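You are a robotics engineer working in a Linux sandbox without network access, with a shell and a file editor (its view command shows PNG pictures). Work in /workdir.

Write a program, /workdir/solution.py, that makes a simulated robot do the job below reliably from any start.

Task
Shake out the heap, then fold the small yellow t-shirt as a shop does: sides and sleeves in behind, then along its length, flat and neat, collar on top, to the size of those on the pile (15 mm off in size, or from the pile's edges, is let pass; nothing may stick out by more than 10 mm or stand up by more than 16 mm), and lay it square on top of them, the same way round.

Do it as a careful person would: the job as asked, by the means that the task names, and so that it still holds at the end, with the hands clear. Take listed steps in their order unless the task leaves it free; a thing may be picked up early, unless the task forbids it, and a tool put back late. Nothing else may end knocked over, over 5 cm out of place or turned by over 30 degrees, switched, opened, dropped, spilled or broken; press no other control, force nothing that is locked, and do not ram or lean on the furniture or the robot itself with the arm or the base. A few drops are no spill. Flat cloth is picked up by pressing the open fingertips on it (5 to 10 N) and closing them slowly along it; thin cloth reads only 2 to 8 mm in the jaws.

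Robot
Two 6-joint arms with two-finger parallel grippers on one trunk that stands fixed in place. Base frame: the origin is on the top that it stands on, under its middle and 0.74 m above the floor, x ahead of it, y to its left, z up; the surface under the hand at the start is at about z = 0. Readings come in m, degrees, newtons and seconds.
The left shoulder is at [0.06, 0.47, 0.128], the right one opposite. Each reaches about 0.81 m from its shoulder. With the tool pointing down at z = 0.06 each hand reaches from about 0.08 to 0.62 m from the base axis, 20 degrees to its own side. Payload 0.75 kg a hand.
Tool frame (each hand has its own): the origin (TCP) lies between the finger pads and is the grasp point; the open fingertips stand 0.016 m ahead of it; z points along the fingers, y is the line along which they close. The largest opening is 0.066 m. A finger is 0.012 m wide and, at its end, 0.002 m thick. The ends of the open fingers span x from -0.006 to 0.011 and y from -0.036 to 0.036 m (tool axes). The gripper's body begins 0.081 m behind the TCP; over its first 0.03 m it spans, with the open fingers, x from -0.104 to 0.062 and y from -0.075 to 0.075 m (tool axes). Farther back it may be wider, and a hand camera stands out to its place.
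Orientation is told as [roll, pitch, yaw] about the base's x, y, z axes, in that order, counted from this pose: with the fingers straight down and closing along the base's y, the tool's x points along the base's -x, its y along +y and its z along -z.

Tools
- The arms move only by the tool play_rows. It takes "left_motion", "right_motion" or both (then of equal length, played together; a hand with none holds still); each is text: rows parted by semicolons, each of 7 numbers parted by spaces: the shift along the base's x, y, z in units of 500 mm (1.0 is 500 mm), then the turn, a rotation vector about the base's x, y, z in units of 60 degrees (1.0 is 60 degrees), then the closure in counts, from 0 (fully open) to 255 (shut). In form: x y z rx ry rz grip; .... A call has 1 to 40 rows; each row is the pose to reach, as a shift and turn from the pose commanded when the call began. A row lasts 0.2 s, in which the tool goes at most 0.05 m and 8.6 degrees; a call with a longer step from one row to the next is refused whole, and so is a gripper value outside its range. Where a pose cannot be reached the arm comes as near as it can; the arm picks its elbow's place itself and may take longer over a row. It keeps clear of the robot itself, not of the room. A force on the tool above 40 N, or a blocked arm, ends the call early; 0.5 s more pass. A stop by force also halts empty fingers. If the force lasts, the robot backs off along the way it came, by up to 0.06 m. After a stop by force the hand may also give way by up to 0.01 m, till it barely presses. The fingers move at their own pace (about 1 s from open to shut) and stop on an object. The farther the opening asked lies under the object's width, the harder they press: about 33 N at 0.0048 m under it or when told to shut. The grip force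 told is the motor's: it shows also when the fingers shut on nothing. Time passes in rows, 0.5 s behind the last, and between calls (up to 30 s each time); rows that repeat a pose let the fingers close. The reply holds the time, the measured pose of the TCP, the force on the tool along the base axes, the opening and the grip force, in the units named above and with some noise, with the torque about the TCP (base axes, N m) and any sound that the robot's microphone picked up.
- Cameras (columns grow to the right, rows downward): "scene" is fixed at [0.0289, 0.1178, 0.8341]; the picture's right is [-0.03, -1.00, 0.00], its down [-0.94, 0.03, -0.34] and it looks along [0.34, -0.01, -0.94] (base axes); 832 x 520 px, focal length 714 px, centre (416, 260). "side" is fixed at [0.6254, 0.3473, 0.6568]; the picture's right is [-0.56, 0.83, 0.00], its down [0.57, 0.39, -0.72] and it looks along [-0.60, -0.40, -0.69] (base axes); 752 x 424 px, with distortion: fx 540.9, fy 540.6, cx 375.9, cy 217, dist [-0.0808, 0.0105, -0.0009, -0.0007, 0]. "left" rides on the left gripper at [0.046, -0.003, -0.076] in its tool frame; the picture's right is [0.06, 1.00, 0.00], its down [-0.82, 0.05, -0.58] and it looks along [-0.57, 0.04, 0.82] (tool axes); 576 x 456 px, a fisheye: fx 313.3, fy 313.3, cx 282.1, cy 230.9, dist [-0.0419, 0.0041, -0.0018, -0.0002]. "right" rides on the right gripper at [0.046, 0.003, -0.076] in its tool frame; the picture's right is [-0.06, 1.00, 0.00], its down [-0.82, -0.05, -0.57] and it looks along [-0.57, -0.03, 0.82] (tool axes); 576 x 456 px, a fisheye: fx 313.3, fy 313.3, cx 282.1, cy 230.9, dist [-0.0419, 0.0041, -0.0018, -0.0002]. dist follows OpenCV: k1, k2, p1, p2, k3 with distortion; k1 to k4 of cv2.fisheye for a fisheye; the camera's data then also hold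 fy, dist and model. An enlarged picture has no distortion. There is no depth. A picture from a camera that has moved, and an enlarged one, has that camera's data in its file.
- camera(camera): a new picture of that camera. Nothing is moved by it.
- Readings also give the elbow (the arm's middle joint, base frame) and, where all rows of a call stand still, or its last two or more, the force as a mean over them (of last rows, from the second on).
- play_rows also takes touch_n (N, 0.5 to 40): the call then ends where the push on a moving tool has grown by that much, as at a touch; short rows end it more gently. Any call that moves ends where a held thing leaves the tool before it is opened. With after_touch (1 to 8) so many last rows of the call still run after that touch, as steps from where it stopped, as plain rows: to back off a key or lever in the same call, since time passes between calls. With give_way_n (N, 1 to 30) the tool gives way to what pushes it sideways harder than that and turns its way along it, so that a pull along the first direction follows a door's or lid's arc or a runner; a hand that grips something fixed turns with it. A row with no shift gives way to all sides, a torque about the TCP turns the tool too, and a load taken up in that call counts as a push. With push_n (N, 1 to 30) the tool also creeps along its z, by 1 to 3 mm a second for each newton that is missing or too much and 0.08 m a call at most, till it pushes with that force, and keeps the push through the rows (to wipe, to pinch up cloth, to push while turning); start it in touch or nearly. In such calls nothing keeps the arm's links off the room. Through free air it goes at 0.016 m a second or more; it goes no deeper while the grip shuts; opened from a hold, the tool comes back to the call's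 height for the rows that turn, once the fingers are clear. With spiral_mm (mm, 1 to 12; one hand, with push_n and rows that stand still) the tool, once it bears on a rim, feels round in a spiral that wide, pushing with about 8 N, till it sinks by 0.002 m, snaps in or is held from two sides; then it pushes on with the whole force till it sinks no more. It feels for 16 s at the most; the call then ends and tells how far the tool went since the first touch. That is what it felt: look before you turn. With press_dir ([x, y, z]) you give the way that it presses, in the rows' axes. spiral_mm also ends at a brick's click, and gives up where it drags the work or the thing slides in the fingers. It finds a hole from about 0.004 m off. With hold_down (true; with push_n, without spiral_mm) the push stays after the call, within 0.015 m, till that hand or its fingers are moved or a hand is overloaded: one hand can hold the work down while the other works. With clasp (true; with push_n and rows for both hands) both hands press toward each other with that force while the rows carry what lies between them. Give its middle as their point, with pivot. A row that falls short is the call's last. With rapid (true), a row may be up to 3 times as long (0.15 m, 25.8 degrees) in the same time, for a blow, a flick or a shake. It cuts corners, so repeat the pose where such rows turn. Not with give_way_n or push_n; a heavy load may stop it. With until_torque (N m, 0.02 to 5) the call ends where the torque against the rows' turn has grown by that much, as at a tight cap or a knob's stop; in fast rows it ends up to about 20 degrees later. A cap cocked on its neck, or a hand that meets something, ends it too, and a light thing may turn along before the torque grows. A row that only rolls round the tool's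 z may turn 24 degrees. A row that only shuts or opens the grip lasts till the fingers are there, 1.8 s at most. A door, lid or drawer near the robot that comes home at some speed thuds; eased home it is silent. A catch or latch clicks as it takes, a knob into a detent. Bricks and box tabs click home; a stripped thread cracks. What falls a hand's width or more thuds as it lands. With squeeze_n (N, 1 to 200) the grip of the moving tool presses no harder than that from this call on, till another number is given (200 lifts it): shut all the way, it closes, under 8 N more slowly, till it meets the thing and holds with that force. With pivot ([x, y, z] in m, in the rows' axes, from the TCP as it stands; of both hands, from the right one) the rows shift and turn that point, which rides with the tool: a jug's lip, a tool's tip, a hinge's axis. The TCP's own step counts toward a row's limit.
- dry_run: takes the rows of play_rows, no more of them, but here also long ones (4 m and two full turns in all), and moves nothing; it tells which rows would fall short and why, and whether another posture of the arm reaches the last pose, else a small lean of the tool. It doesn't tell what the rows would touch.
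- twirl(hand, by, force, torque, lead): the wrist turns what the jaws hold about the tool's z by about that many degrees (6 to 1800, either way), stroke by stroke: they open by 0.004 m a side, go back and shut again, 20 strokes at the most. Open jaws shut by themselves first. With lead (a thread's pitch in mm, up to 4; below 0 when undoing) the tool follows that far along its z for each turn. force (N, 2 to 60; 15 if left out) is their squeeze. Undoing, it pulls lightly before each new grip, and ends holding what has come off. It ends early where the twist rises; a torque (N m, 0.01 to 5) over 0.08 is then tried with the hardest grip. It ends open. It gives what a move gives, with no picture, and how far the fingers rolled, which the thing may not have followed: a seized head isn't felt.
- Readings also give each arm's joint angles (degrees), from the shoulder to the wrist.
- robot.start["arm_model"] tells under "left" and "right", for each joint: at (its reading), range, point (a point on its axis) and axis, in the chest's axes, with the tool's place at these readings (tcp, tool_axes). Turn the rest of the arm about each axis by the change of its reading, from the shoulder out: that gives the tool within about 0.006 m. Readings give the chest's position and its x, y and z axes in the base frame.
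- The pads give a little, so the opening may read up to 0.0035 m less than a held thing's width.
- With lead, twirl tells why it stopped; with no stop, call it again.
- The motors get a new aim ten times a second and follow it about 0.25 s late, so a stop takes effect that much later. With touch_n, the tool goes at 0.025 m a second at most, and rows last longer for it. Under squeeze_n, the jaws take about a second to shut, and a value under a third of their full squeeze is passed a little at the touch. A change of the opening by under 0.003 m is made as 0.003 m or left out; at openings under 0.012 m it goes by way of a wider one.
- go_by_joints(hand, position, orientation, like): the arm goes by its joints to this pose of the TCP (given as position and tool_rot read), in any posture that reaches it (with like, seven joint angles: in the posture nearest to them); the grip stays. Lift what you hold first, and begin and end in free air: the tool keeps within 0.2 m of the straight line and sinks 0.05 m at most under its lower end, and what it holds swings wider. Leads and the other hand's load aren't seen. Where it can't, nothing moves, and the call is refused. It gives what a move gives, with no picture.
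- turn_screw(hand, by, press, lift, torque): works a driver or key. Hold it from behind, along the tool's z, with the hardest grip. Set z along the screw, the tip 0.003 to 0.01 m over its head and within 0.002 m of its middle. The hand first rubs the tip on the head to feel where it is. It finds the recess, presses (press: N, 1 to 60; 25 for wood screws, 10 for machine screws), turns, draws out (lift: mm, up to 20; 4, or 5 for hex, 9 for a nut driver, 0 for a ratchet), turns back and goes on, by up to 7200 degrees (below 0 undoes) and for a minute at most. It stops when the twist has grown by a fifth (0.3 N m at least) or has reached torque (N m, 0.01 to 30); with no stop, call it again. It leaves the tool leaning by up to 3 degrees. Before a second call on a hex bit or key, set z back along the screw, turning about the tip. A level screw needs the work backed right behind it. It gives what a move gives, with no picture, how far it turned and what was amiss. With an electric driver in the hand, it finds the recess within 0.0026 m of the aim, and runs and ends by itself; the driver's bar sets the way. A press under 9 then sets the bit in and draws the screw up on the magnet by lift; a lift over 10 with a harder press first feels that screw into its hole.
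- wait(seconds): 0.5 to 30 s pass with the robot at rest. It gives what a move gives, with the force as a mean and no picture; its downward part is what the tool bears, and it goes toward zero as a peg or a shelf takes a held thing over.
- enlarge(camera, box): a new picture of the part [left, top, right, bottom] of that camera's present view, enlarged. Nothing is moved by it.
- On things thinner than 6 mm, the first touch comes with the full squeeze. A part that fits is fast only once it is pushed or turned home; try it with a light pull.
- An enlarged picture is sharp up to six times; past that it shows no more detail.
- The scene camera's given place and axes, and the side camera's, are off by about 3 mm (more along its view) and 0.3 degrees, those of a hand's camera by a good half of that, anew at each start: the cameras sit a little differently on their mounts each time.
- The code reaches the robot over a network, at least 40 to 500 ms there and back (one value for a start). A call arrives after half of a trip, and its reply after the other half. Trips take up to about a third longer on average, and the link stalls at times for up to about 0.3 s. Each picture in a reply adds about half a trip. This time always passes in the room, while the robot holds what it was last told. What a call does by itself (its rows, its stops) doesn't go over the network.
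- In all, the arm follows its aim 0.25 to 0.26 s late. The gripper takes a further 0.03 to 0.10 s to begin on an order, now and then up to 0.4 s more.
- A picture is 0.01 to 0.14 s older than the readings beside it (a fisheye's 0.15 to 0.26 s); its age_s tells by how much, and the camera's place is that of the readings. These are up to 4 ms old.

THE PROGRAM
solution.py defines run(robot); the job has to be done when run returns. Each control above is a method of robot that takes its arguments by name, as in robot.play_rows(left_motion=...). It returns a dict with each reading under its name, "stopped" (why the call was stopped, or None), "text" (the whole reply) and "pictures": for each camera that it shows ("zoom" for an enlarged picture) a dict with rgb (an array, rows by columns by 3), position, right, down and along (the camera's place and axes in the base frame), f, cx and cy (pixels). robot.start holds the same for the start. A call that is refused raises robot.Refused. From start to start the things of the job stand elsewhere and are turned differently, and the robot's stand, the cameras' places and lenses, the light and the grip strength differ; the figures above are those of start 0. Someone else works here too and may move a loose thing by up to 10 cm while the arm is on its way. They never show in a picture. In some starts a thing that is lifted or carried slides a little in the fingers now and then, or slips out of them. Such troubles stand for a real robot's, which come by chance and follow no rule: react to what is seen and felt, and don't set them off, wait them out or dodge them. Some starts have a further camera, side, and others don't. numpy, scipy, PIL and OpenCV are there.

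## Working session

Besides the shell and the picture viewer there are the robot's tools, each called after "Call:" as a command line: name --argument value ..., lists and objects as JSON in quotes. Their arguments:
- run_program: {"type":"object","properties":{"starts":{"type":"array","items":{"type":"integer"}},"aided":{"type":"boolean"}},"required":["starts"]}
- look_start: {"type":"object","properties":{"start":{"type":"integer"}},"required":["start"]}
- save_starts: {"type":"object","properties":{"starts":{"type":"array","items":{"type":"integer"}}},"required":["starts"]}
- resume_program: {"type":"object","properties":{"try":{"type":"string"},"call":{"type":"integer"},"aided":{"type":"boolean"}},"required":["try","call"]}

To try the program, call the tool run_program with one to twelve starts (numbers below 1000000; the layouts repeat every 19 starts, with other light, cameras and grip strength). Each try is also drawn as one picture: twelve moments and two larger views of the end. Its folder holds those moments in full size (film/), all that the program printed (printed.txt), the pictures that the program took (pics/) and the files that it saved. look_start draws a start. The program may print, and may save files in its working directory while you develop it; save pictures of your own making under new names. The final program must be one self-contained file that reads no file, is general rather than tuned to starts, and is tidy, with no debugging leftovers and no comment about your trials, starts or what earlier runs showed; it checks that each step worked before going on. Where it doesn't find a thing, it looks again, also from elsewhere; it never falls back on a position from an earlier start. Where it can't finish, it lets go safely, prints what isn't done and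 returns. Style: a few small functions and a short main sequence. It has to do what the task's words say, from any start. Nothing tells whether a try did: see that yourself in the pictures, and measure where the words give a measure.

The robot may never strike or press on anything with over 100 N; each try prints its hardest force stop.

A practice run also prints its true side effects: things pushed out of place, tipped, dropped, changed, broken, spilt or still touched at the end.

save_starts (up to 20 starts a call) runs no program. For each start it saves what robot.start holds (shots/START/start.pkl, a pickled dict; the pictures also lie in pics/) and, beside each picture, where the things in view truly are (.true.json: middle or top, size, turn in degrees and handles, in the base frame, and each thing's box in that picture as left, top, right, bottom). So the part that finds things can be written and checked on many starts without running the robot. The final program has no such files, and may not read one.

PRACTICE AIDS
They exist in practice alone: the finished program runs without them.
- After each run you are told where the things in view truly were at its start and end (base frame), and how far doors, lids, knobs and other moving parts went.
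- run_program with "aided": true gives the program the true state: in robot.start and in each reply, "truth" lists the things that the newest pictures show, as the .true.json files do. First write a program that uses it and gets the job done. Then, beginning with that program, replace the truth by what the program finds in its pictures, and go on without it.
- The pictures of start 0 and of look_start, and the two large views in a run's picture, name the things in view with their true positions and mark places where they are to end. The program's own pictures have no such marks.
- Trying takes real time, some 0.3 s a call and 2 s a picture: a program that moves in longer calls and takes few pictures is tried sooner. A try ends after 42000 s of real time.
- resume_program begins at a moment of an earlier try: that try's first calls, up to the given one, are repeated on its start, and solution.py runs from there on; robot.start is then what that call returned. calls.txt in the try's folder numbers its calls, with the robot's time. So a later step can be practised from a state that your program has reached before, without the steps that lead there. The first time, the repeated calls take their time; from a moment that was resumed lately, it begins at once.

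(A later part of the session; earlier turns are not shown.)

View /workdir/dev/m.png

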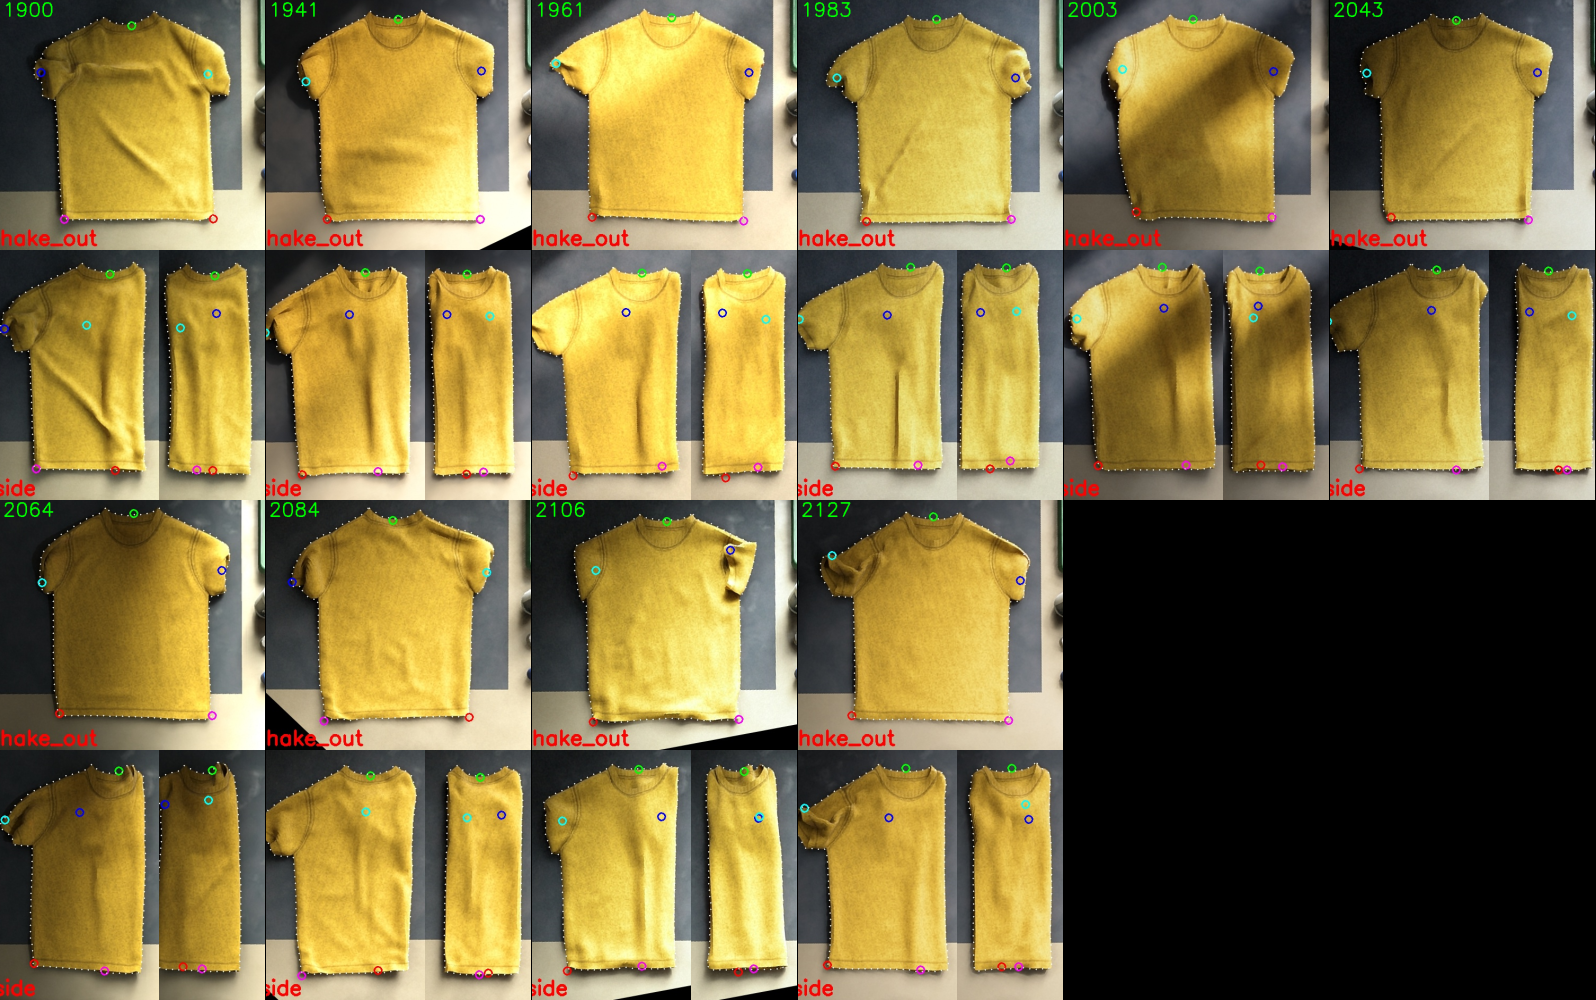

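```bash
cd /workdir; ls; cat dev/core.py
```

```text
dev
pics
runs
shots
solution.py
start0
import cv2
import numpy as np
from scipy import ndimage, optimize
from scipy.spatial.transform import Rotation as Rot

HANDS = ('left', 'right')
SIDE = {'left': 1, 'right': -1}
DOWN = np.array([0.0, 0.0, -1.0])
TIP = 0.016                      # fingertips ahead of the TCP
UPPER, FORE, HAND = 0.306, 0.30, 0.20
JAWS = 0.066
LEANS = np.array(sorted(np.arange(-40, 100, 0.5), key=abs))


class Mishap(Exception):
    """A step did not go as planned."""


# ---------------------------------------------------------------- geometry

def unit(v):
    return np.asarray(v, float) / (np.linalg.norm(v, axis=-1, keepdims=True) + 1e-12)


def dist(a, b):
    return np.linalg.norm(np.subtract(a, b), axis=-1)


def heading(v):
    return np.degrees(np.arctan2(v[1], v[0]))


def toward(deg):
    return np.array([np.cos(np.radians(deg)), np.sin(np.radians(deg))])


def near_angle(deg, to, period=360):
    return to + (deg - to + period / 2) % period - period / 2


def placed(frame, points):
    """Points given as (ahead, left) in a frame (x, y, heading), in the base frame."""
    return np.asarray(points) @ [toward(frame[2]), toward(frame[2] + 90)] + frame[:2]


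def within(frame, points):
    return (np.asarray(points) - frame[:2]) @ np.transpose([toward(frame[2]), toward(frame[2] + 90)])


def dotted(corners, gap=0.01):
    return np.vstack([np.linspace(a, b, max(1, round(dist(a, b) / gap)), endpoint=False)
                      for a, b in zip(corners[:-1], corners[1:])])


# ---------------------------------------------------------------- arms

def spot(xy, z, yaw, tilt=(0, 0)):
    """A waypoint: the fingertips' place, the yaw, and the way the fingers lean (degrees along x, y)."""
    return np.array([xy[0], xy[1], z, yaw, tilt[0], tilt[1]], float)


def tilted(tilt):
    return Rot.from_rotvec(np.asarray(tilt) @ [[0, -1, 0], [1, 0, 0]], degrees=True)


class Arms:
    """Moves the fingertips along waypoints, leaning the tool outward as far as the reach needs."""

    def __init__(self, robot):
        self.robot, self.reading = robot, robot.start
        self.shoulder = {h: np.add(robot.start['chest position'], robot.start['arm_model'][h]['point'][1])
                         for h in HANDS}
        self.gap = {h: JAWS for h in HANDS}
        self.pose, self.spot = {}, {}
        for h in HANDS:
            self.take_reading(h)

    def take_reading(self, h):
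        p, rot = np.array(self.reading[h + '_position']), Rot.from_euler('xyz', self.reading[h + '_tool_rot'], True)
        z = rot.apply(DOWN)
        tilt = unit(z[:2]) * np.degrees(np.arccos(min(1, -z[2])))
        yaw = (tilted(tilt).inv() * rot).as_rotvec(degrees=True)[2]
        tips = p + TIP * z
        self.pose[h], self.spot[h] = (p, rot), spot(tips, tips[2], near_angle(yaw, self.azimuth(h, p)), tilt)

    def azimuth(self, h, xy):
        return heading(xy[:2] - self.shoulder[h][:2])

    def radius(self, h, xy):
        return dist(xy[:2], self.shoulder[h][:2])

    def pose_at(self, h, w):
        rots = tilted(w[4:] + LEANS[:, None] * toward(self.azimuth(h, w)))
        z = rots.apply(DOWN)
        wrist = w[:3] - (HAND + TIP) * z - self.shoulder[h]
        d = np.linalg.norm(wrist, axis=1)
        rise = np.arcsin(wrist[:, 2] / d) + np.arccos(np.minimum(1, (UPPER ** 2 + d ** 2 - FORE ** 2) / (2 * UPPER * d)))
        elbow = UPPER * np.c_[unit(wrist[:, :2]) * np.cos(rise)[:, None], np.sin(rise)]
        beyond = np.maximum(0, d - 0.585)
        cramped = ((unit(wrist - elbow) * z).sum(1) < -0.5) | (dist(wrist[:, :2], 0) < 0.19)
        k = np.argmin(beyond + cramped)
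        return w[:3] - TIP * z[k] - beyond[k] * unit(wrist[k]), rots[k] * Rot.from_euler('z', w[3], True)

    def play(self, rows, **options):
        """rows: for each hand a list of (waypoint, opening)."""
        empty = not any(map(self.holds, rows)) or 'push_n' in options
        for first in range(0, len(next(iter(rows.values()))), 40):
            motions = {}
            for h in rows:
                (p0, rot0), lines = self.pose[h], []
                for self.spot[h], self.gap[h] in rows[h][first:first + 40]:
                    p, rot = self.pose[h] = self.pose_at(h, self.spot[h])
                    numbers = [*(p - p0) / 0.5, *(rot * rot0.inv()).as_rotvec(degrees=True) / 60]
                    lines.append(' '.join(f'{v:.5f}' for v in numbers) + f' {255 * (1 - self.gap[h] / JAWS):.0f}')
                motions[h + '_motion'] = '; '.join(lines)
            self.reading = self.robot.play_rows(**motions, **options)
            if self.reading['stopped'] or 'out of reach' in self.reading['text']:
                for h in rows:
                    self.take_reading(h)
            if self.reading['stopped'] and not (empty and 'left the tool' in self.reading['stopped']):
                raise Mishap(self.reading['stopped'])

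    def move(self, ways, step=0.045, gap=None, **options):
        """ways: for each hand as many waypoints; step: the longest row, for all legs or leg by leg."""
        rows = {h: [self.spot[h]] for h in ways}
        most = np.radians(24 if options.get('rapid') else 8)
        for leg, longest in enumerate(np.broadcast_to(step, len(next(iter(ways.values()))))):
            for n in range(1, 80):
                lines = {h: np.linspace(rows[h][-1], ways[h][leg], n + 1) for h in ways}
                poses = [[self.pose_at(h, w) for w in lines[h]] for h in ways]
                if all(dist(a[0], b[0]) <= longest and (b[1] * a[1].inv()).magnitude() <= most
                       for line in poses for a, b in zip(line, line[1:])):
                    break
            for h in ways:
                rows[h].extend(lines[h][1:])
        self.play({h: [(w, self.gap[h] if gap is None else gap) for w in rows[h][1:]] for h in ways}, **options)

    def jump(self, h, w):
        p, rot = self.pose[h] = self.pose_at(h, w)
        self.spot[h] = w
        self.reading = self.robot.go_by_joints(hand=h, position=p.tolist(), orientation=rot.as_euler('xyz', True).tolist())

    def holds(self, h):
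        return 0.0004 < self.reading[h + '_grip_width'] and self.gap[h] == 0

    def lag(self, h):
        return np.r_[self.pose[h][0] - self.reading[h + '_position'], 0, 0, 0]


PARK = {'left': spot((0.28, 0.47), 0.2, 0), 'right': spot((0.2, -0.3), 0.2, 50)}


def raised(w, z):
    return spot(w, z, w[3], w[4:])


def park(arms, hands=HANDS):
    arms.move({h: [raised(arms.spot[h], max(0.13, arms.spot[h][2])), PARK[h]] for h in hands})
    for h in hands:
        arms.jump(h, PARK[h])


def let_go(arms, hands=HANDS, gap=0.04):
    arms.play({h: [(arms.spot[h], gap)] for h in hands})


def level(arms, h, w):
    """The waypoint, leant and if need be turned so that both fingertips meet the table together."""
    def uneven(choice):
        return abs(arms.pose_at(h, choice)[1].apply([0, 1, 0])[2])
    swing = near_angle(arms.azimuth(h, w), w[3], 180) - w[3]
    choices = [spot(w, w[2], yaw, w[4:] + lean * toward(yaw)) for yaw in w[3] + swing * np.linspace(0, 1, 7)
               for lean in sorted(range(-35, 36, 5), key=abs)]
    return next((c for c in choices if uneven(c) < 0.06), w)


def pinch(arms, spots, gap=0.04):
    """Press the open fingertips on the cloth and shut them; fingers that catch too little try again, wider."""
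    spots = {h: level(arms, h, raised(w, w[2] + 0.003)) for h, w in spots.items()}
    arms.move({h: [raised(w, 0.13), raised(w, w[2] + 0.03), w] for h, w in spots.items()}, [0.048, 0.045, 0.015], gap)
    for wider in 0.008, 0.016, 0.016:
        for _ in range(3):
            arms.play({h: [(w, arms.gap[h])] * 2 + [(w, 0)] for h, w in spots.items()}, push_n=8)
            if not arms.reading['stopped']:
                break
        spots = {h: w for h, w in spots.items() if arms.reading[h + '_grip_width'] < 0.0012}
        if not spots:
            return
        arms.play({h: [(raised(w, w[2] + 0.045), opening) for opening in (0, 0, gap + wider)] for h, w in spots.items()})
        arms.move({h: [w] for h, w in spots.items()}, 0.015)
    raise Mishap('the fingers caught no cloth')


def posed(hold, frame, z=0, shift=(0, 0), tilt=(0, 0)):
    """The hands' waypoints for a hold, which gives them within a frame."""
    return {h: spot(placed(frame, w[:2] + shift), z, w[3] + frame[2], placed((0, 0, frame[2]), w[4:] + tilt))
            for h, w in hold.items()}


def carry(arms, hold, stations, step=0.04, trim=False, **options):
    """Move a hold through stations; trim makes up for how far the hands now trail their command."""
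    arms.move({h: [posed(hold, *station)[h] + trim * arms.lag(h) for station in stations] for h in hold}, step, **options)
    if any(arms.gap[h] == 0 and not arms.holds(h) for h in hold):
        raise Mishap('the cloth slipped from the fingers')


# ---------------------------------------------------------------- seeing

def project(cam, points):
    d = np.asarray(points, float) - cam['position']
    x, y, z = d @ cam['right'], d @ cam['down'], d @ cam['along']
    if cam.get('model') == 'fisheye':
        r = np.hypot(x, y) + 1e-9
        a = np.arctan2(r, z)
        s = a * np.polyval([*cam['dist'][::-1], 1], a * a) / r
    else:
        s = 1 / np.maximum(z, 1e-3)
        if cam.get('model') == 'radial':
            s = s * np.polyval([*cam['dist'][1::-1], 1], (x * x + y * y) * s * s)
    return np.stack([cam['f'] * x * s + cam['cx'], cam['f'] * y * s + cam['cy']], -1)


MAP_CORNER, MAP_SIZE = np.array([0.70, 0.65]), (900, 660)      # a plan of the table, 1 mm a pixel


def to_map(xy):
    return (MAP_CORNER - xy)[..., ::-1] * 1000


def from_map(uv):
    return MAP_CORNER - np.asarray(uv)[..., ::-1] / 1000


GRID = from_map(np.dstack(np.meshgrid(*map(np.arange, MAP_SIZE))))


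def plan_view(cam, z, grid=GRID):
    uv = project(cam, np.dstack([grid, np.full(grid.shape[:2], z)]))
    return cv2.remap(cam['rgb'], uv.astype('f4'), None, cv2.INTER_LINEAR)


def sample(plan, xy):
    return ndimage.map_coordinates(plan, np.moveaxis(to_map(xy), -1, 0)[::-1], order=1, mode='nearest')


def largest(maybe, sure):
    maybe = cv2.morphologyEx(maybe.astype('u1'), cv2.MORPH_OPEN, np.ones((3, 3)))
    n, parts = cv2.connectedComponents(cv2.morphologyEx(maybe, cv2.MORPH_CLOSE, np.ones((5, 5))))
    sizes = np.bincount(parts[sure & (parts > 0)], minlength=n)
    return ndimage.binary_fill_holes((parts == np.argmax(sizes)) & (sizes.max() > 2000))


def channels(rgb, blur):
    return cv2.GaussianBlur(rgb.astype('f4'), (0, 0), blur).transpose(2, 0, 1)


def yellow(plan, first):
    """The largest yellow patch; pale or glaring cloth counts where the table looked paler in the first plan."""
    def tint(r, g, b):
        return (np.minimum(r, g) - b) / (np.maximum(r, g) + 12) * ((g > 0.45 * r) & (g < 1.1 * r))
    now, table = tint(*channels(plan, 1)), tint(*channels(first, 2))
    table[ndimage.maximum_filter(table, 21) > 0.45] = 0
    least = ndimage.maximum_filter(table, 7).clip(0.04) + np.interp(plan[..., 0], [170, 215], [0.2, 0.07])
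    return largest((now > 0.38) | (now > least) & (abs(GRID[..., 1] - 0.07) < 0.25), now > 0.38)


def green(plan, _):
    r, g, b = channels(plan, 2)
    tint = (g - 0.65 * r - 0.35 * b) / (g + 6)
    mask = (tint > np.median(tint[g > 0]) + 0.1) & (GRID[..., 1] > 0)
    return largest(mask, mask)


class Patch:
    """A shape on the table: its outline, and the distance from it (negative inside)."""

    def __init__(self, mask):
        self.area = mask.sum() / 1e6
        self.middle = GRID[mask].mean(0)
        self.outline = from_map(max(cv2.findContours(mask.astype('u1'), cv2.RETR_EXTERNAL, cv2.CHAIN_APPROX_NONE)[0], key=len)[:, 0])
        self.field = (ndimage.distance_transform_edt(~mask) - ndimage.distance_transform_edt(mask)) / 1000

    def off(self, xy):
        return sample(self.field, xy)

    def nearest(self, xy):
        return self.outline[np.argmin(dist(self.outline, xy))]

    def tip(self, score, inset=0.016):
        """A point just inside the outline where the score is highest."""
        end = self.outline[np.argmax(score)]
        return end + inset * unit(GRID[(dist(GRID, end) < 0.035) & (self.field < 0)].mean(0) - end)


class Pattern:
    """A symmetric outline, given by the named parts of its left half, in order from far to near."""

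    def __init__(self, **half):
        half = {name: dotted(corners, 0.005 if name == 'collar' else 0.012) for name, corners in half.items()}
        self.parts = {name: np.vstack([points, points * [1, -1]]) for name, points in half.items()}
        line = np.vstack(list(half.values()))
        beside = line + 0.022 * unit(np.gradient(line, axis=0)) @ [[0, -1], [1, 0]]
        self.points, self.around = (np.vstack([points, points * [1, -1]]) for points in (line, beside[::2]))

    def fit(self, patch, headings=range(-180, 180, 4)):
        """The frame in which the pattern best matches the patch, and how much of each part matches."""
        def misfit(angle):
            on, around = (placed((0, 0, angle), points) for points in (self.points, self.around))
            origins = np.vstack([patch.outline[::6] - anchor for anchor in (on[0], on[-1])])
            cost = (np.minimum(abs(patch.off(origins[:, None] + on)), 0.015).mean(1)
                    + np.clip(0.008 - patch.off(origins[:, None] + around), 0, 0.025).mean(1))
            return cost.min(), *origins[np.argmin(cost)], angle
        frame = optimize.least_squares(lambda f: patch.off(placed(f, self.points)), min(map(misfit, headings))[1:],
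                                       loss='cauchy', f_scale=0.004, x_scale=[0.01, 0.01, 3]).x
        return frame, {name: np.mean(abs(patch.off(placed(frame, part))) < 0.01) for name, part in self.parts.items()}


# The flat shirt as (ahead, left) from the top of its collar, and a folded one from its middle.
CUFF, ARMPIT, HEM = (-0.105, 0.232), (-0.168, 0.147), (-0.385, 0.145)
SHIRT = Pattern(collar=[(-0.011, 0), (-0.008, 0.03), (0, 0.05), (-0.012, 0.06), (-0.02, 0.077)],
                shoulders=[(-0.02, 0.077), (-0.042, 0.125), (-0.07, 0.18)],
                sleeves=[(-0.07, 0.18), CUFF, (-0.178, 0.184), ARMPIT], sides=[ARMPIT, HEM], hem=[HEM, (HEM[0], 0)])
BODY = Pattern(sides=[(-0.22, HEM[1]), HEM], hem=[HEM, (HEM[0], 0)])
FOLDED = Pattern(collar=[(0.089, 0), (0.09, 0.03), (0.094, 0.046), (0.087, 0.054), (0.08, 0.073), (0.068, 0.084)],
                 sides=[(0.068, 0.084), (0.053, 0.085), (-0.078, 0.08)],
                 fold=[(-0.078, 0.08), (-0.091, 0.066), (-0.098, 0.018), (-0.098, 0)])
```

```bash
cd /workdir; cat dev/job.py
```

```text
FIRST = {}


def see(arms, colour, z, cameras=('side', 'scene')):
    """The patch of that colour, whose edges lie at height z; a later camera overrules an earlier one."""
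    mask = False
    for camera in cameras:
        if camera != 'side' or camera in arms.robot.start['pictures']:
            picture = arms.robot.camera(camera=camera)['pictures'][camera]
            plan, first = plan_view(picture, z), plan_view(FIRST.setdefault(camera, picture), z)
            in_view = ndimage.binary_erosion(ndimage.binary_fill_holes(plan.any(-1)), iterations=3)
            mask = np.where(in_view, colour(plan, first), mask)
    mask = largest(mask, mask)
    if not mask.any():
        raise Mishap(f'nothing {colour.__name__} is in sight')
    return Patch(mask)


def bounds(patch, facing):
    """The frame and the size of the smallest rectangle round the patch."""
    middle, _, angle = cv2.minAreaRect((patch.outline * 1000).astype('f4'))
    frame = np.array([*np.divide(middle, 1000), near_angle(angle, facing, 90)])
    return frame, np.ptp(within(frame, patch.outline), axis=0)


# ---------------------------------------------------------------- shaking out

FLAT = np.array([0.515, 0.045, 0])         # where both hands reach both fold lines
LANE = np.array([(0.15, -0.08), (0.6, 0.22)])


def trail(arms, shirt, xy):
    """Hang the shirt from one point, shake it and draw it out; gives the end still held and the loose end."""
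    h = 'left'
    high, dip, first = spot((0.27, 0.03), 0.58, -60), spot((0.27, 0.03), 0.48, -60), spot(LANE[0], 0.48, -60)
    for tries_left in 2, 1, 0:
        inward = GRID[(dist(GRID, xy) < 0.04) & (shirt.field < 0)].mean(0) - xy
        pinch(arms, {h: spot(xy, 0, near_angle(heading(inward) + 90, arms.azimuth(h, xy), 180))})
        arms.move({h: [spot((xy + shirt.middle) / 2, 0.25, -60), high]})
        arms.move({h: [dip, high, dip, high, high]}, 0.14, rapid=True)
        arms.move({h: [raised(first, 0.5), first, first, spot((0.1, 0.9) @ LANE, 0.06, -60), spot(LANE[1], 0.02, -60)]},
                  [0.04, 0.04, 0.04, 0.028, 0.014])
        if not arms.holds(h):
            raise Mishap('the cloth slipped from the fingers')
        shirt = see(arms, yellow, 0.004)
        xy = shirt.tip(dist(shirt.outline, LANE[1]))
        note('rope', dist(xy, LANE[1]))
        if dist(xy, LANE[1]) > 0.33 or not tries_left:
            return LANE[1], xy
        let_go(arms, [h], 0.045)
        arms.move({h: [spot(LANE[1], 0.13, -60)]})


def spread(arms, left, right):
    """Take the shirt by two points, shake it out between the hands and lay it down away from the robot."""
    yaw = {h: 0 if arms.holds(h) else -90 * SIDE[h] for h in HANDS}
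    def hold(span):
        return {h: spot((0, SIDE[h] * span / 2), 0, yaw[h]) for h in HANDS}
    start, above = np.array([*(left + right) / 2, near_angle(heading(left - right) - 90, 0)]), np.array([0.3, 0.06, 0])
    pinch(arms, {h: w for h, w in posed(hold(dist(left, right)), start).items() if not arms.holds(h)})
    carry(arms, hold(min(dist(left, right), 0.415)), [((start + above) / 2, 0.2)], 0.045)
    wide = hold(min(dist(left, right) + 0.03, 0.415))
    carry(arms, wide, [(above, 0.44)], 0.045)
    carry(arms, wide, [(above, 0.38, (0.07, 0)), (above, 0.45)] * 2 + [(above, 0.44)], 0.14, rapid=True)
    carry(arms, wide, [(above, z, (-0.15, 0)) for z in (0.4, 0.36, 0.33)] + [(above, 0.012, (0.24, 0))], [0.035] * 3 + [0.03])
    let_go(arms)
    park(arms)


def lift_hem(arms, frame, corners, z):
    """Raise the hem so that the collar falls out, and draw the shirt back to the folding place."""
    def hold(inward):
        return {h: spot(corners[h] - (0, inward * SIDE[h]), 0, 0) for h in HANDS}
    pinch(arms, posed(hold(0.004), frame), 0.038)
    carry(arms, hold(0.016), [(FLAT, 0.16, (0.21, 0)), (FLAT, 0.27, (0.28, 0)), (FLAT, 0.32, (0.37, 0)), (FLAT, z, (0.36, 0))])
    carry(arms, hold(0.016), [(FLAT, 0.2, (0.18, 0)), (FLAT, 0.05, (0.05, 0), (15, 0)), (FLAT, 0.004, (0, 0), (15, 0))], [0.04, 0.04, 0.025])
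    let_go(arms, gap=0.044)
    carry(arms, hold(0), [(FLAT, 0.012, (-0.004, 0), (10, 0))], 0.01)
    park(arms)


def shake_out(arms):
    """Work until the shirt lies flat, front up, in the folding place; gives its shape and frame."""
    lifts = 0
    for _ in range(ROUNDS):
        shirt = see(arms, yellow, 0.004)
        (frame, match), (body, square) = SHIRT.fit(shirt), BODY.fit(shirt, range(-24, 25, 4))
        note('fit', frame, list(match.values()), body, list(square.values()), shirt.area)
        flat = match['collar'] > 0.55 and match['shoulders'] > 0.7 and match['sides'] > 0.8 and match['hem'] > HEM_OK
        face_down = flat and not front_up(arms, frame)
        if flat and not face_down and dist(frame[:2], FLAT[:2]) < 0.045 and abs(frame[2]) < 8:
            return shirt, frame
        if arms.reading['time_s'] > LIMIT: break
        seen = within(body, shirt.outline)
        hem = {h: seen[np.argmax(seen @ [-1, SIDE[h]] - (seen[:, 0] > -0.3))] + (0.018, -0.018 * SIDE[h]) for h in HANDS}
        cuffs = [shirt.tip(shirt.outline @ toward(frame[2] - 75 * SIDE[h])) for h in HANDS]
        try:
            if face_down or square['sides'] > 0.75 and square['hem'] > 0.7 and shirt.area > 0.066:
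                if not face_down and lifts < 2:
                    lifts += 1
                    lift_hem(arms, body, hem, 0.26 + 0.06 * lifts)
                    continue
                spread(arms, *trail(arms, shirt, placed(body, hem['right' if face_down else 'left'])))
            elif (match['collar'] + match['shoulders'] > 1.4 and abs(frame[2]) > 105 and shirt.area > 0.055
                  and dist(*cuffs) > 0.31 and all(arms.radius(h, xy) < 0.65 for h, xy in zip(HANDS, cuffs))):
                spread(arms, *cuffs)
            else:
                far = np.maximum(0, dist(shirt.outline, arms.shoulder['left'][:2]) - 0.6)
                spread(arms, *trail(arms, shirt, shirt.tip(dist(shirt.outline, shirt.outline.mean(0) + [0.1 * bool(_), 0]) - 3 * far, 0.013)))
        except Mishap as trouble:
            note('MISHAP', str(trouble))
            let_go(arms, gap=0.05)
            park(arms)
        lifts = 0
    raise Mishap('the shirt would not lie flat')


# ---------------------------------------------------------------- folding

LENGTH, PILE_TOP = 0.197, 0.041


def pair(half, left, right):
    """A hold from both sides, the fingers leaning inward by so many degrees."""
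    return {'left': spot((0, half), 0, -90, (0, -left)), 'right': spot((0, -half), 0, 90, (0, right))}


def pat(arms, hold, frame, places, z, gap):
    """Press the creases down with the open fingertips."""
    carry(arms, hold, [(frame, z + 0.11, places[0])] + [(frame, z + up, place) for place in places for up in (0.055, 0.018, 0, 0, 0.055)],
          0.048, gap=gap)
    park(arms, hold)


def fold_side(arms, shirt, frame, goal, s):
    """Lift the shirt along a fold line, so that the side and sleeve hang, and lay it down over them."""
    line = np.arange(-0.45, 0.03, 0.001)
    line = line[shirt.off(placed(frame, np.c_[line, 0 * line + s * FOLD[0]])) < 0]
    def hold(stretch):
        return {h: spot((a, s * b), 0, 0)
                for h, a, b in zip(HANDS[::s], (line[-1] - 0.024 + stretch, line[0] + 0.02 - stretch), FOLD)}
    def station(where, z, inward, tilt=0):
        return where, z, (0, -s * inward), (0, -s * tilt)
    pinch(arms, posed(hold(0), frame), 0.036)
    carry(arms, hold(0.004), [station(frame, 0.08, 0.055), station(goal, 0.16, 0.12)], 0.03)
    carry(arms, hold(0.004), [station(goal, 0.16, 0.152)] * 3, 0.03, trim=True)
    carry(arms, hold(0.004), [station(goal, 0.132, 0.126), station(goal, 0.05, 0.057 - END / 2, 15), station(goal, 0.016, 0.013 - END, 28)], 0.02)
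    let_go(arms, gap=0.02)
    carry(arms, hold(0.004), [station(goal, 0.06, -0.009 - END, 25)], 0.018)
    park(arms)
    return see(arms, yellow, 0.008)


def fold_sides(arms, shirt, frame):
    goal = np.array([FLAT[0], END - 0.004, 0])
    shirt = fold_side(arms, shirt, frame, goal, -1)
    edge = within(goal, shirt.outline)
    slope, offset = np.polyfit(*edge[(abs(edge[:, 0] + 0.21) < 0.15) & (edge[:, 1] < -0.03)].T, 1)
    frame = np.array([*placed(goal, (0, offset + FOLD[0] - 0.001)), np.degrees(slope + (FOLD[0] - FOLD[1]) / 0.33)])
    note('edge', frame)
    shirt = fold_side(arms, shirt, frame, frame, 1)
    strip, size = bounds(shirt, 0)
    note('strip', strip, size); profile(shirt, strip, (0.15, 0.08, 0, -0.08, -0.17))
    if abs(size[1] - 0.165) > 0.045 or size[0] < 0.36:
        raise Mishap('the sides are not folded in evenly')
    pat(arms, pair(size[1] / 2 - 0.02, 24, 24), strip, [(a, 0) for a in (0.12, 0.035, -0.05, -0.135)], 0.002, 0.043)
    return strip


def fold_onto(arms, shirt, pile):
    """Hang the strip from its middle and lay it on the pile, the hem half underneath."""
    def station(ahead, z, tilt=0):
        return pile, PILE_TOP + z, (ahead, 0.002), (tilt, 0)
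    strip, size = bounds(shirt, 0)
    note('strip1', strip, size); profile(shirt, strip, np.array([0.35, 0.15, -0.1, -0.35]) * size[0])
    a, b = within(strip, shirt.outline).T
    sides = b[abs(a) < 0.04]
    crease = np.array([*placed(strip, (size[0] / 2 - LENGTH, (sides.max() + sides.min()) / 2)), strip[2]])
    slack, taut = pair(0.034, 34, 42), pair(0.043, 30, 42)
    pinch(arms, posed(pair(0.04, 34, 42), crease), 0.042)
    carry(arms, slack, [(crease, 0.06, (0.04, 0)), (crease, 0.18, (0.155, 0)), (crease, 0.27, (0.15, 0))] if PEEL else [(crease, 0.06), (crease, 0.285)], 0.03)
    carry(arms, slack, [station(0.135, 0.25), station(0.112, 0.225)], 0.03)
    snap(arms, 'side')
    carry(arms, slack, [station(0.105, 0.185), station(0.058, 0.157)], 0.022, trim=True)
    carry(arms, taut, [station(-0.011, 0.1, 5)], 0.022, trim=True)
    carry(arms, taut, [station(-0.056, 0.05, 12), station(-0.076, 0.022, 20)], 0.022, trim=True)
    let_go(arms, gap=0.024)
    carry(arms, taut, [station(-0.1, 0.07, 15)], 0.015, trim=True)
    carry(arms, pair(0.12, 0, 0), [station(-0.09, 0.14)])
    park(arms)


def pat_packet(arms, pile, aheads=(-0.056, 0.035)):
    pat(arms, {'left': spot((0, 0), 0, -90)}, pile, [(a, b) for a in aheads for b in (-0.02, 0.02, 0.058, -0.058)], PILE_TOP + 0.008, 0.048)


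def square_up(arms, pile, half):
    """Nudge the shoulders in from both sides."""
    z, at = PILE_TOP + 0.006, (0.035, 0)
    carry(arms, pair(0.135, 25, 25), [(pile, 0.15, at), (pile, z + 0.03, at)], 0.045, gap=0.05)
    carry(arms, pair(0.13, 25, 25), [(pile, z, at)], 0.015, trim=True)
    carry(arms, pair(half, 25, 25), [(pile, z, at)] * 2, 0.012, trim=True)
    carry(arms, pair(0.125, 25, 25), [(pile, z + 0.01, at)], 0.02)
    park(arms)


# ---------------------------------------------------------------- the pile

def find_pile(arms, colour, z, facing=0, about=(0.36, 0.42)):
    """Look for the pile beside the mat, with the fixed cameras and then with the left hand's."""
    h = 'left'
    for cameras in ['side', 'scene'], [h], [h]:
        view = spot((0.13, 0.17), 0.2, -70) if 'scene' in cameras else spot((max(0.24, about[0] - 0.1), min(about[1], 0.48)), 0.27, 0)
        arms.move({h: [raised(arms.spot[h], 0.2), view, view]}, gap=JAWS)
        try:
            patch = see(arms, colour, z, cameras)
        except Mishap:
            continue
        frame, match = FOLDED.fit(patch, range(-88, 89, 4)) if colour is green else (bounds(patch, facing)[0], {'': 1})
        note('pile', cameras[-1], frame, list(match.values()), patch.area)
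        if patch.area > 0.026 and np.mean(list(match.values())) > 0.7:
            return frame
        about = patch.middle
    raise Mishap('the pile is not to be found')


def draw_pile(arms, pile, goal):
    """Slide the pile, by pressing on its top, to where both hands reach it."""
    h = 'left'
    for _ in range(3):
        on = spot(pile, PILE_TOP + 0.003, -40)
        arms.move({h: [raised(on, 0.13), raised(on, 0.065), on]}, [0.048, 0.045, 0.01], JAWS)
        arms.move({h: [on] * 4}, push_n=7)
        arms.move({h: [spot(goal, on[2], on[3] + goal[2] - pile[2])] * 2}, 0.02, push_n=7)
        park(arms, [h])
        pile, match = FOLDED.fit(see(arms, green, 0.03), range(-88, 89, 4))
        note('drawn', pile, list(match.values()))
        if dist(pile[:2], goal[:2]) < 0.03 and abs(pile[2] - goal[2]) < 12:
            return pile
    raise Mishap('the pile would not slide')


def push_pile(arms, pile, goal, way):
    """Push the pile along an arc by its lowest shirt; way is the side pushed toward, in degrees from the collar."""
    def behind(frame, back):
        facing = frame[2] + way
        return spot(frame[:2] - back * toward(facing), 0.012, frame[2] - way, 32 * toward(facing))
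    h, half = 'left', 0.085 if way else 0.094
    bend = (pile + goal) / 2
    bend[:2] = pile[:2] + dist(pile[:2], goal[:2]) / 2 * toward(pile[2] + way)
    arc = [behind((1 - t) ** 2 * pile + 2 * t * (1 - t) * bend + t * t * goal, half) for t in np.linspace(0, 1, 5)]
    start, off = behind(pile, half + 0.035), raised(behind(goal, half + 0.035), 0.025)
    arms.move({h: [raised(arms.spot[h], 0.17), raised(start, 0.17), raised(start, 0.04), start]}, [0.048] * 3 + [0.015], JAWS)
    arms.move({h: arc + [arc[-1], off, raised(off, 0.17)]}, [0.012] + [0.018] * 6 + [0.045])


def return_pile(arms, pile, home):
    for _ in range(4):
        turn = np.clip(2 * heading(home - pile) - 180 - pile[2], home[2] - 10, home[2] + 10) - pile[2]
        ahead, left = within(pile + (0, 0, turn / 2), home[:2])
        note('return', pile, home, turn, ahead, left)
        if dist(pile[:2], home[:2]) < 0.025 or max(ahead, left) < 0.02:
            return
        if ahead > min(0.03, left):
            goal, way = np.array([*placed(pile, (ahead, 0)), pile[2]]), 0
        else:
            goal, way = np.array([*home[:2], pile[2] + np.clip(turn, -200 * left, 200 * left)]), 90
        push_pile(arms, pile, goal, way)
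        pile = find_pile(arms, yellow, 0.05, goal[2], goal)
```

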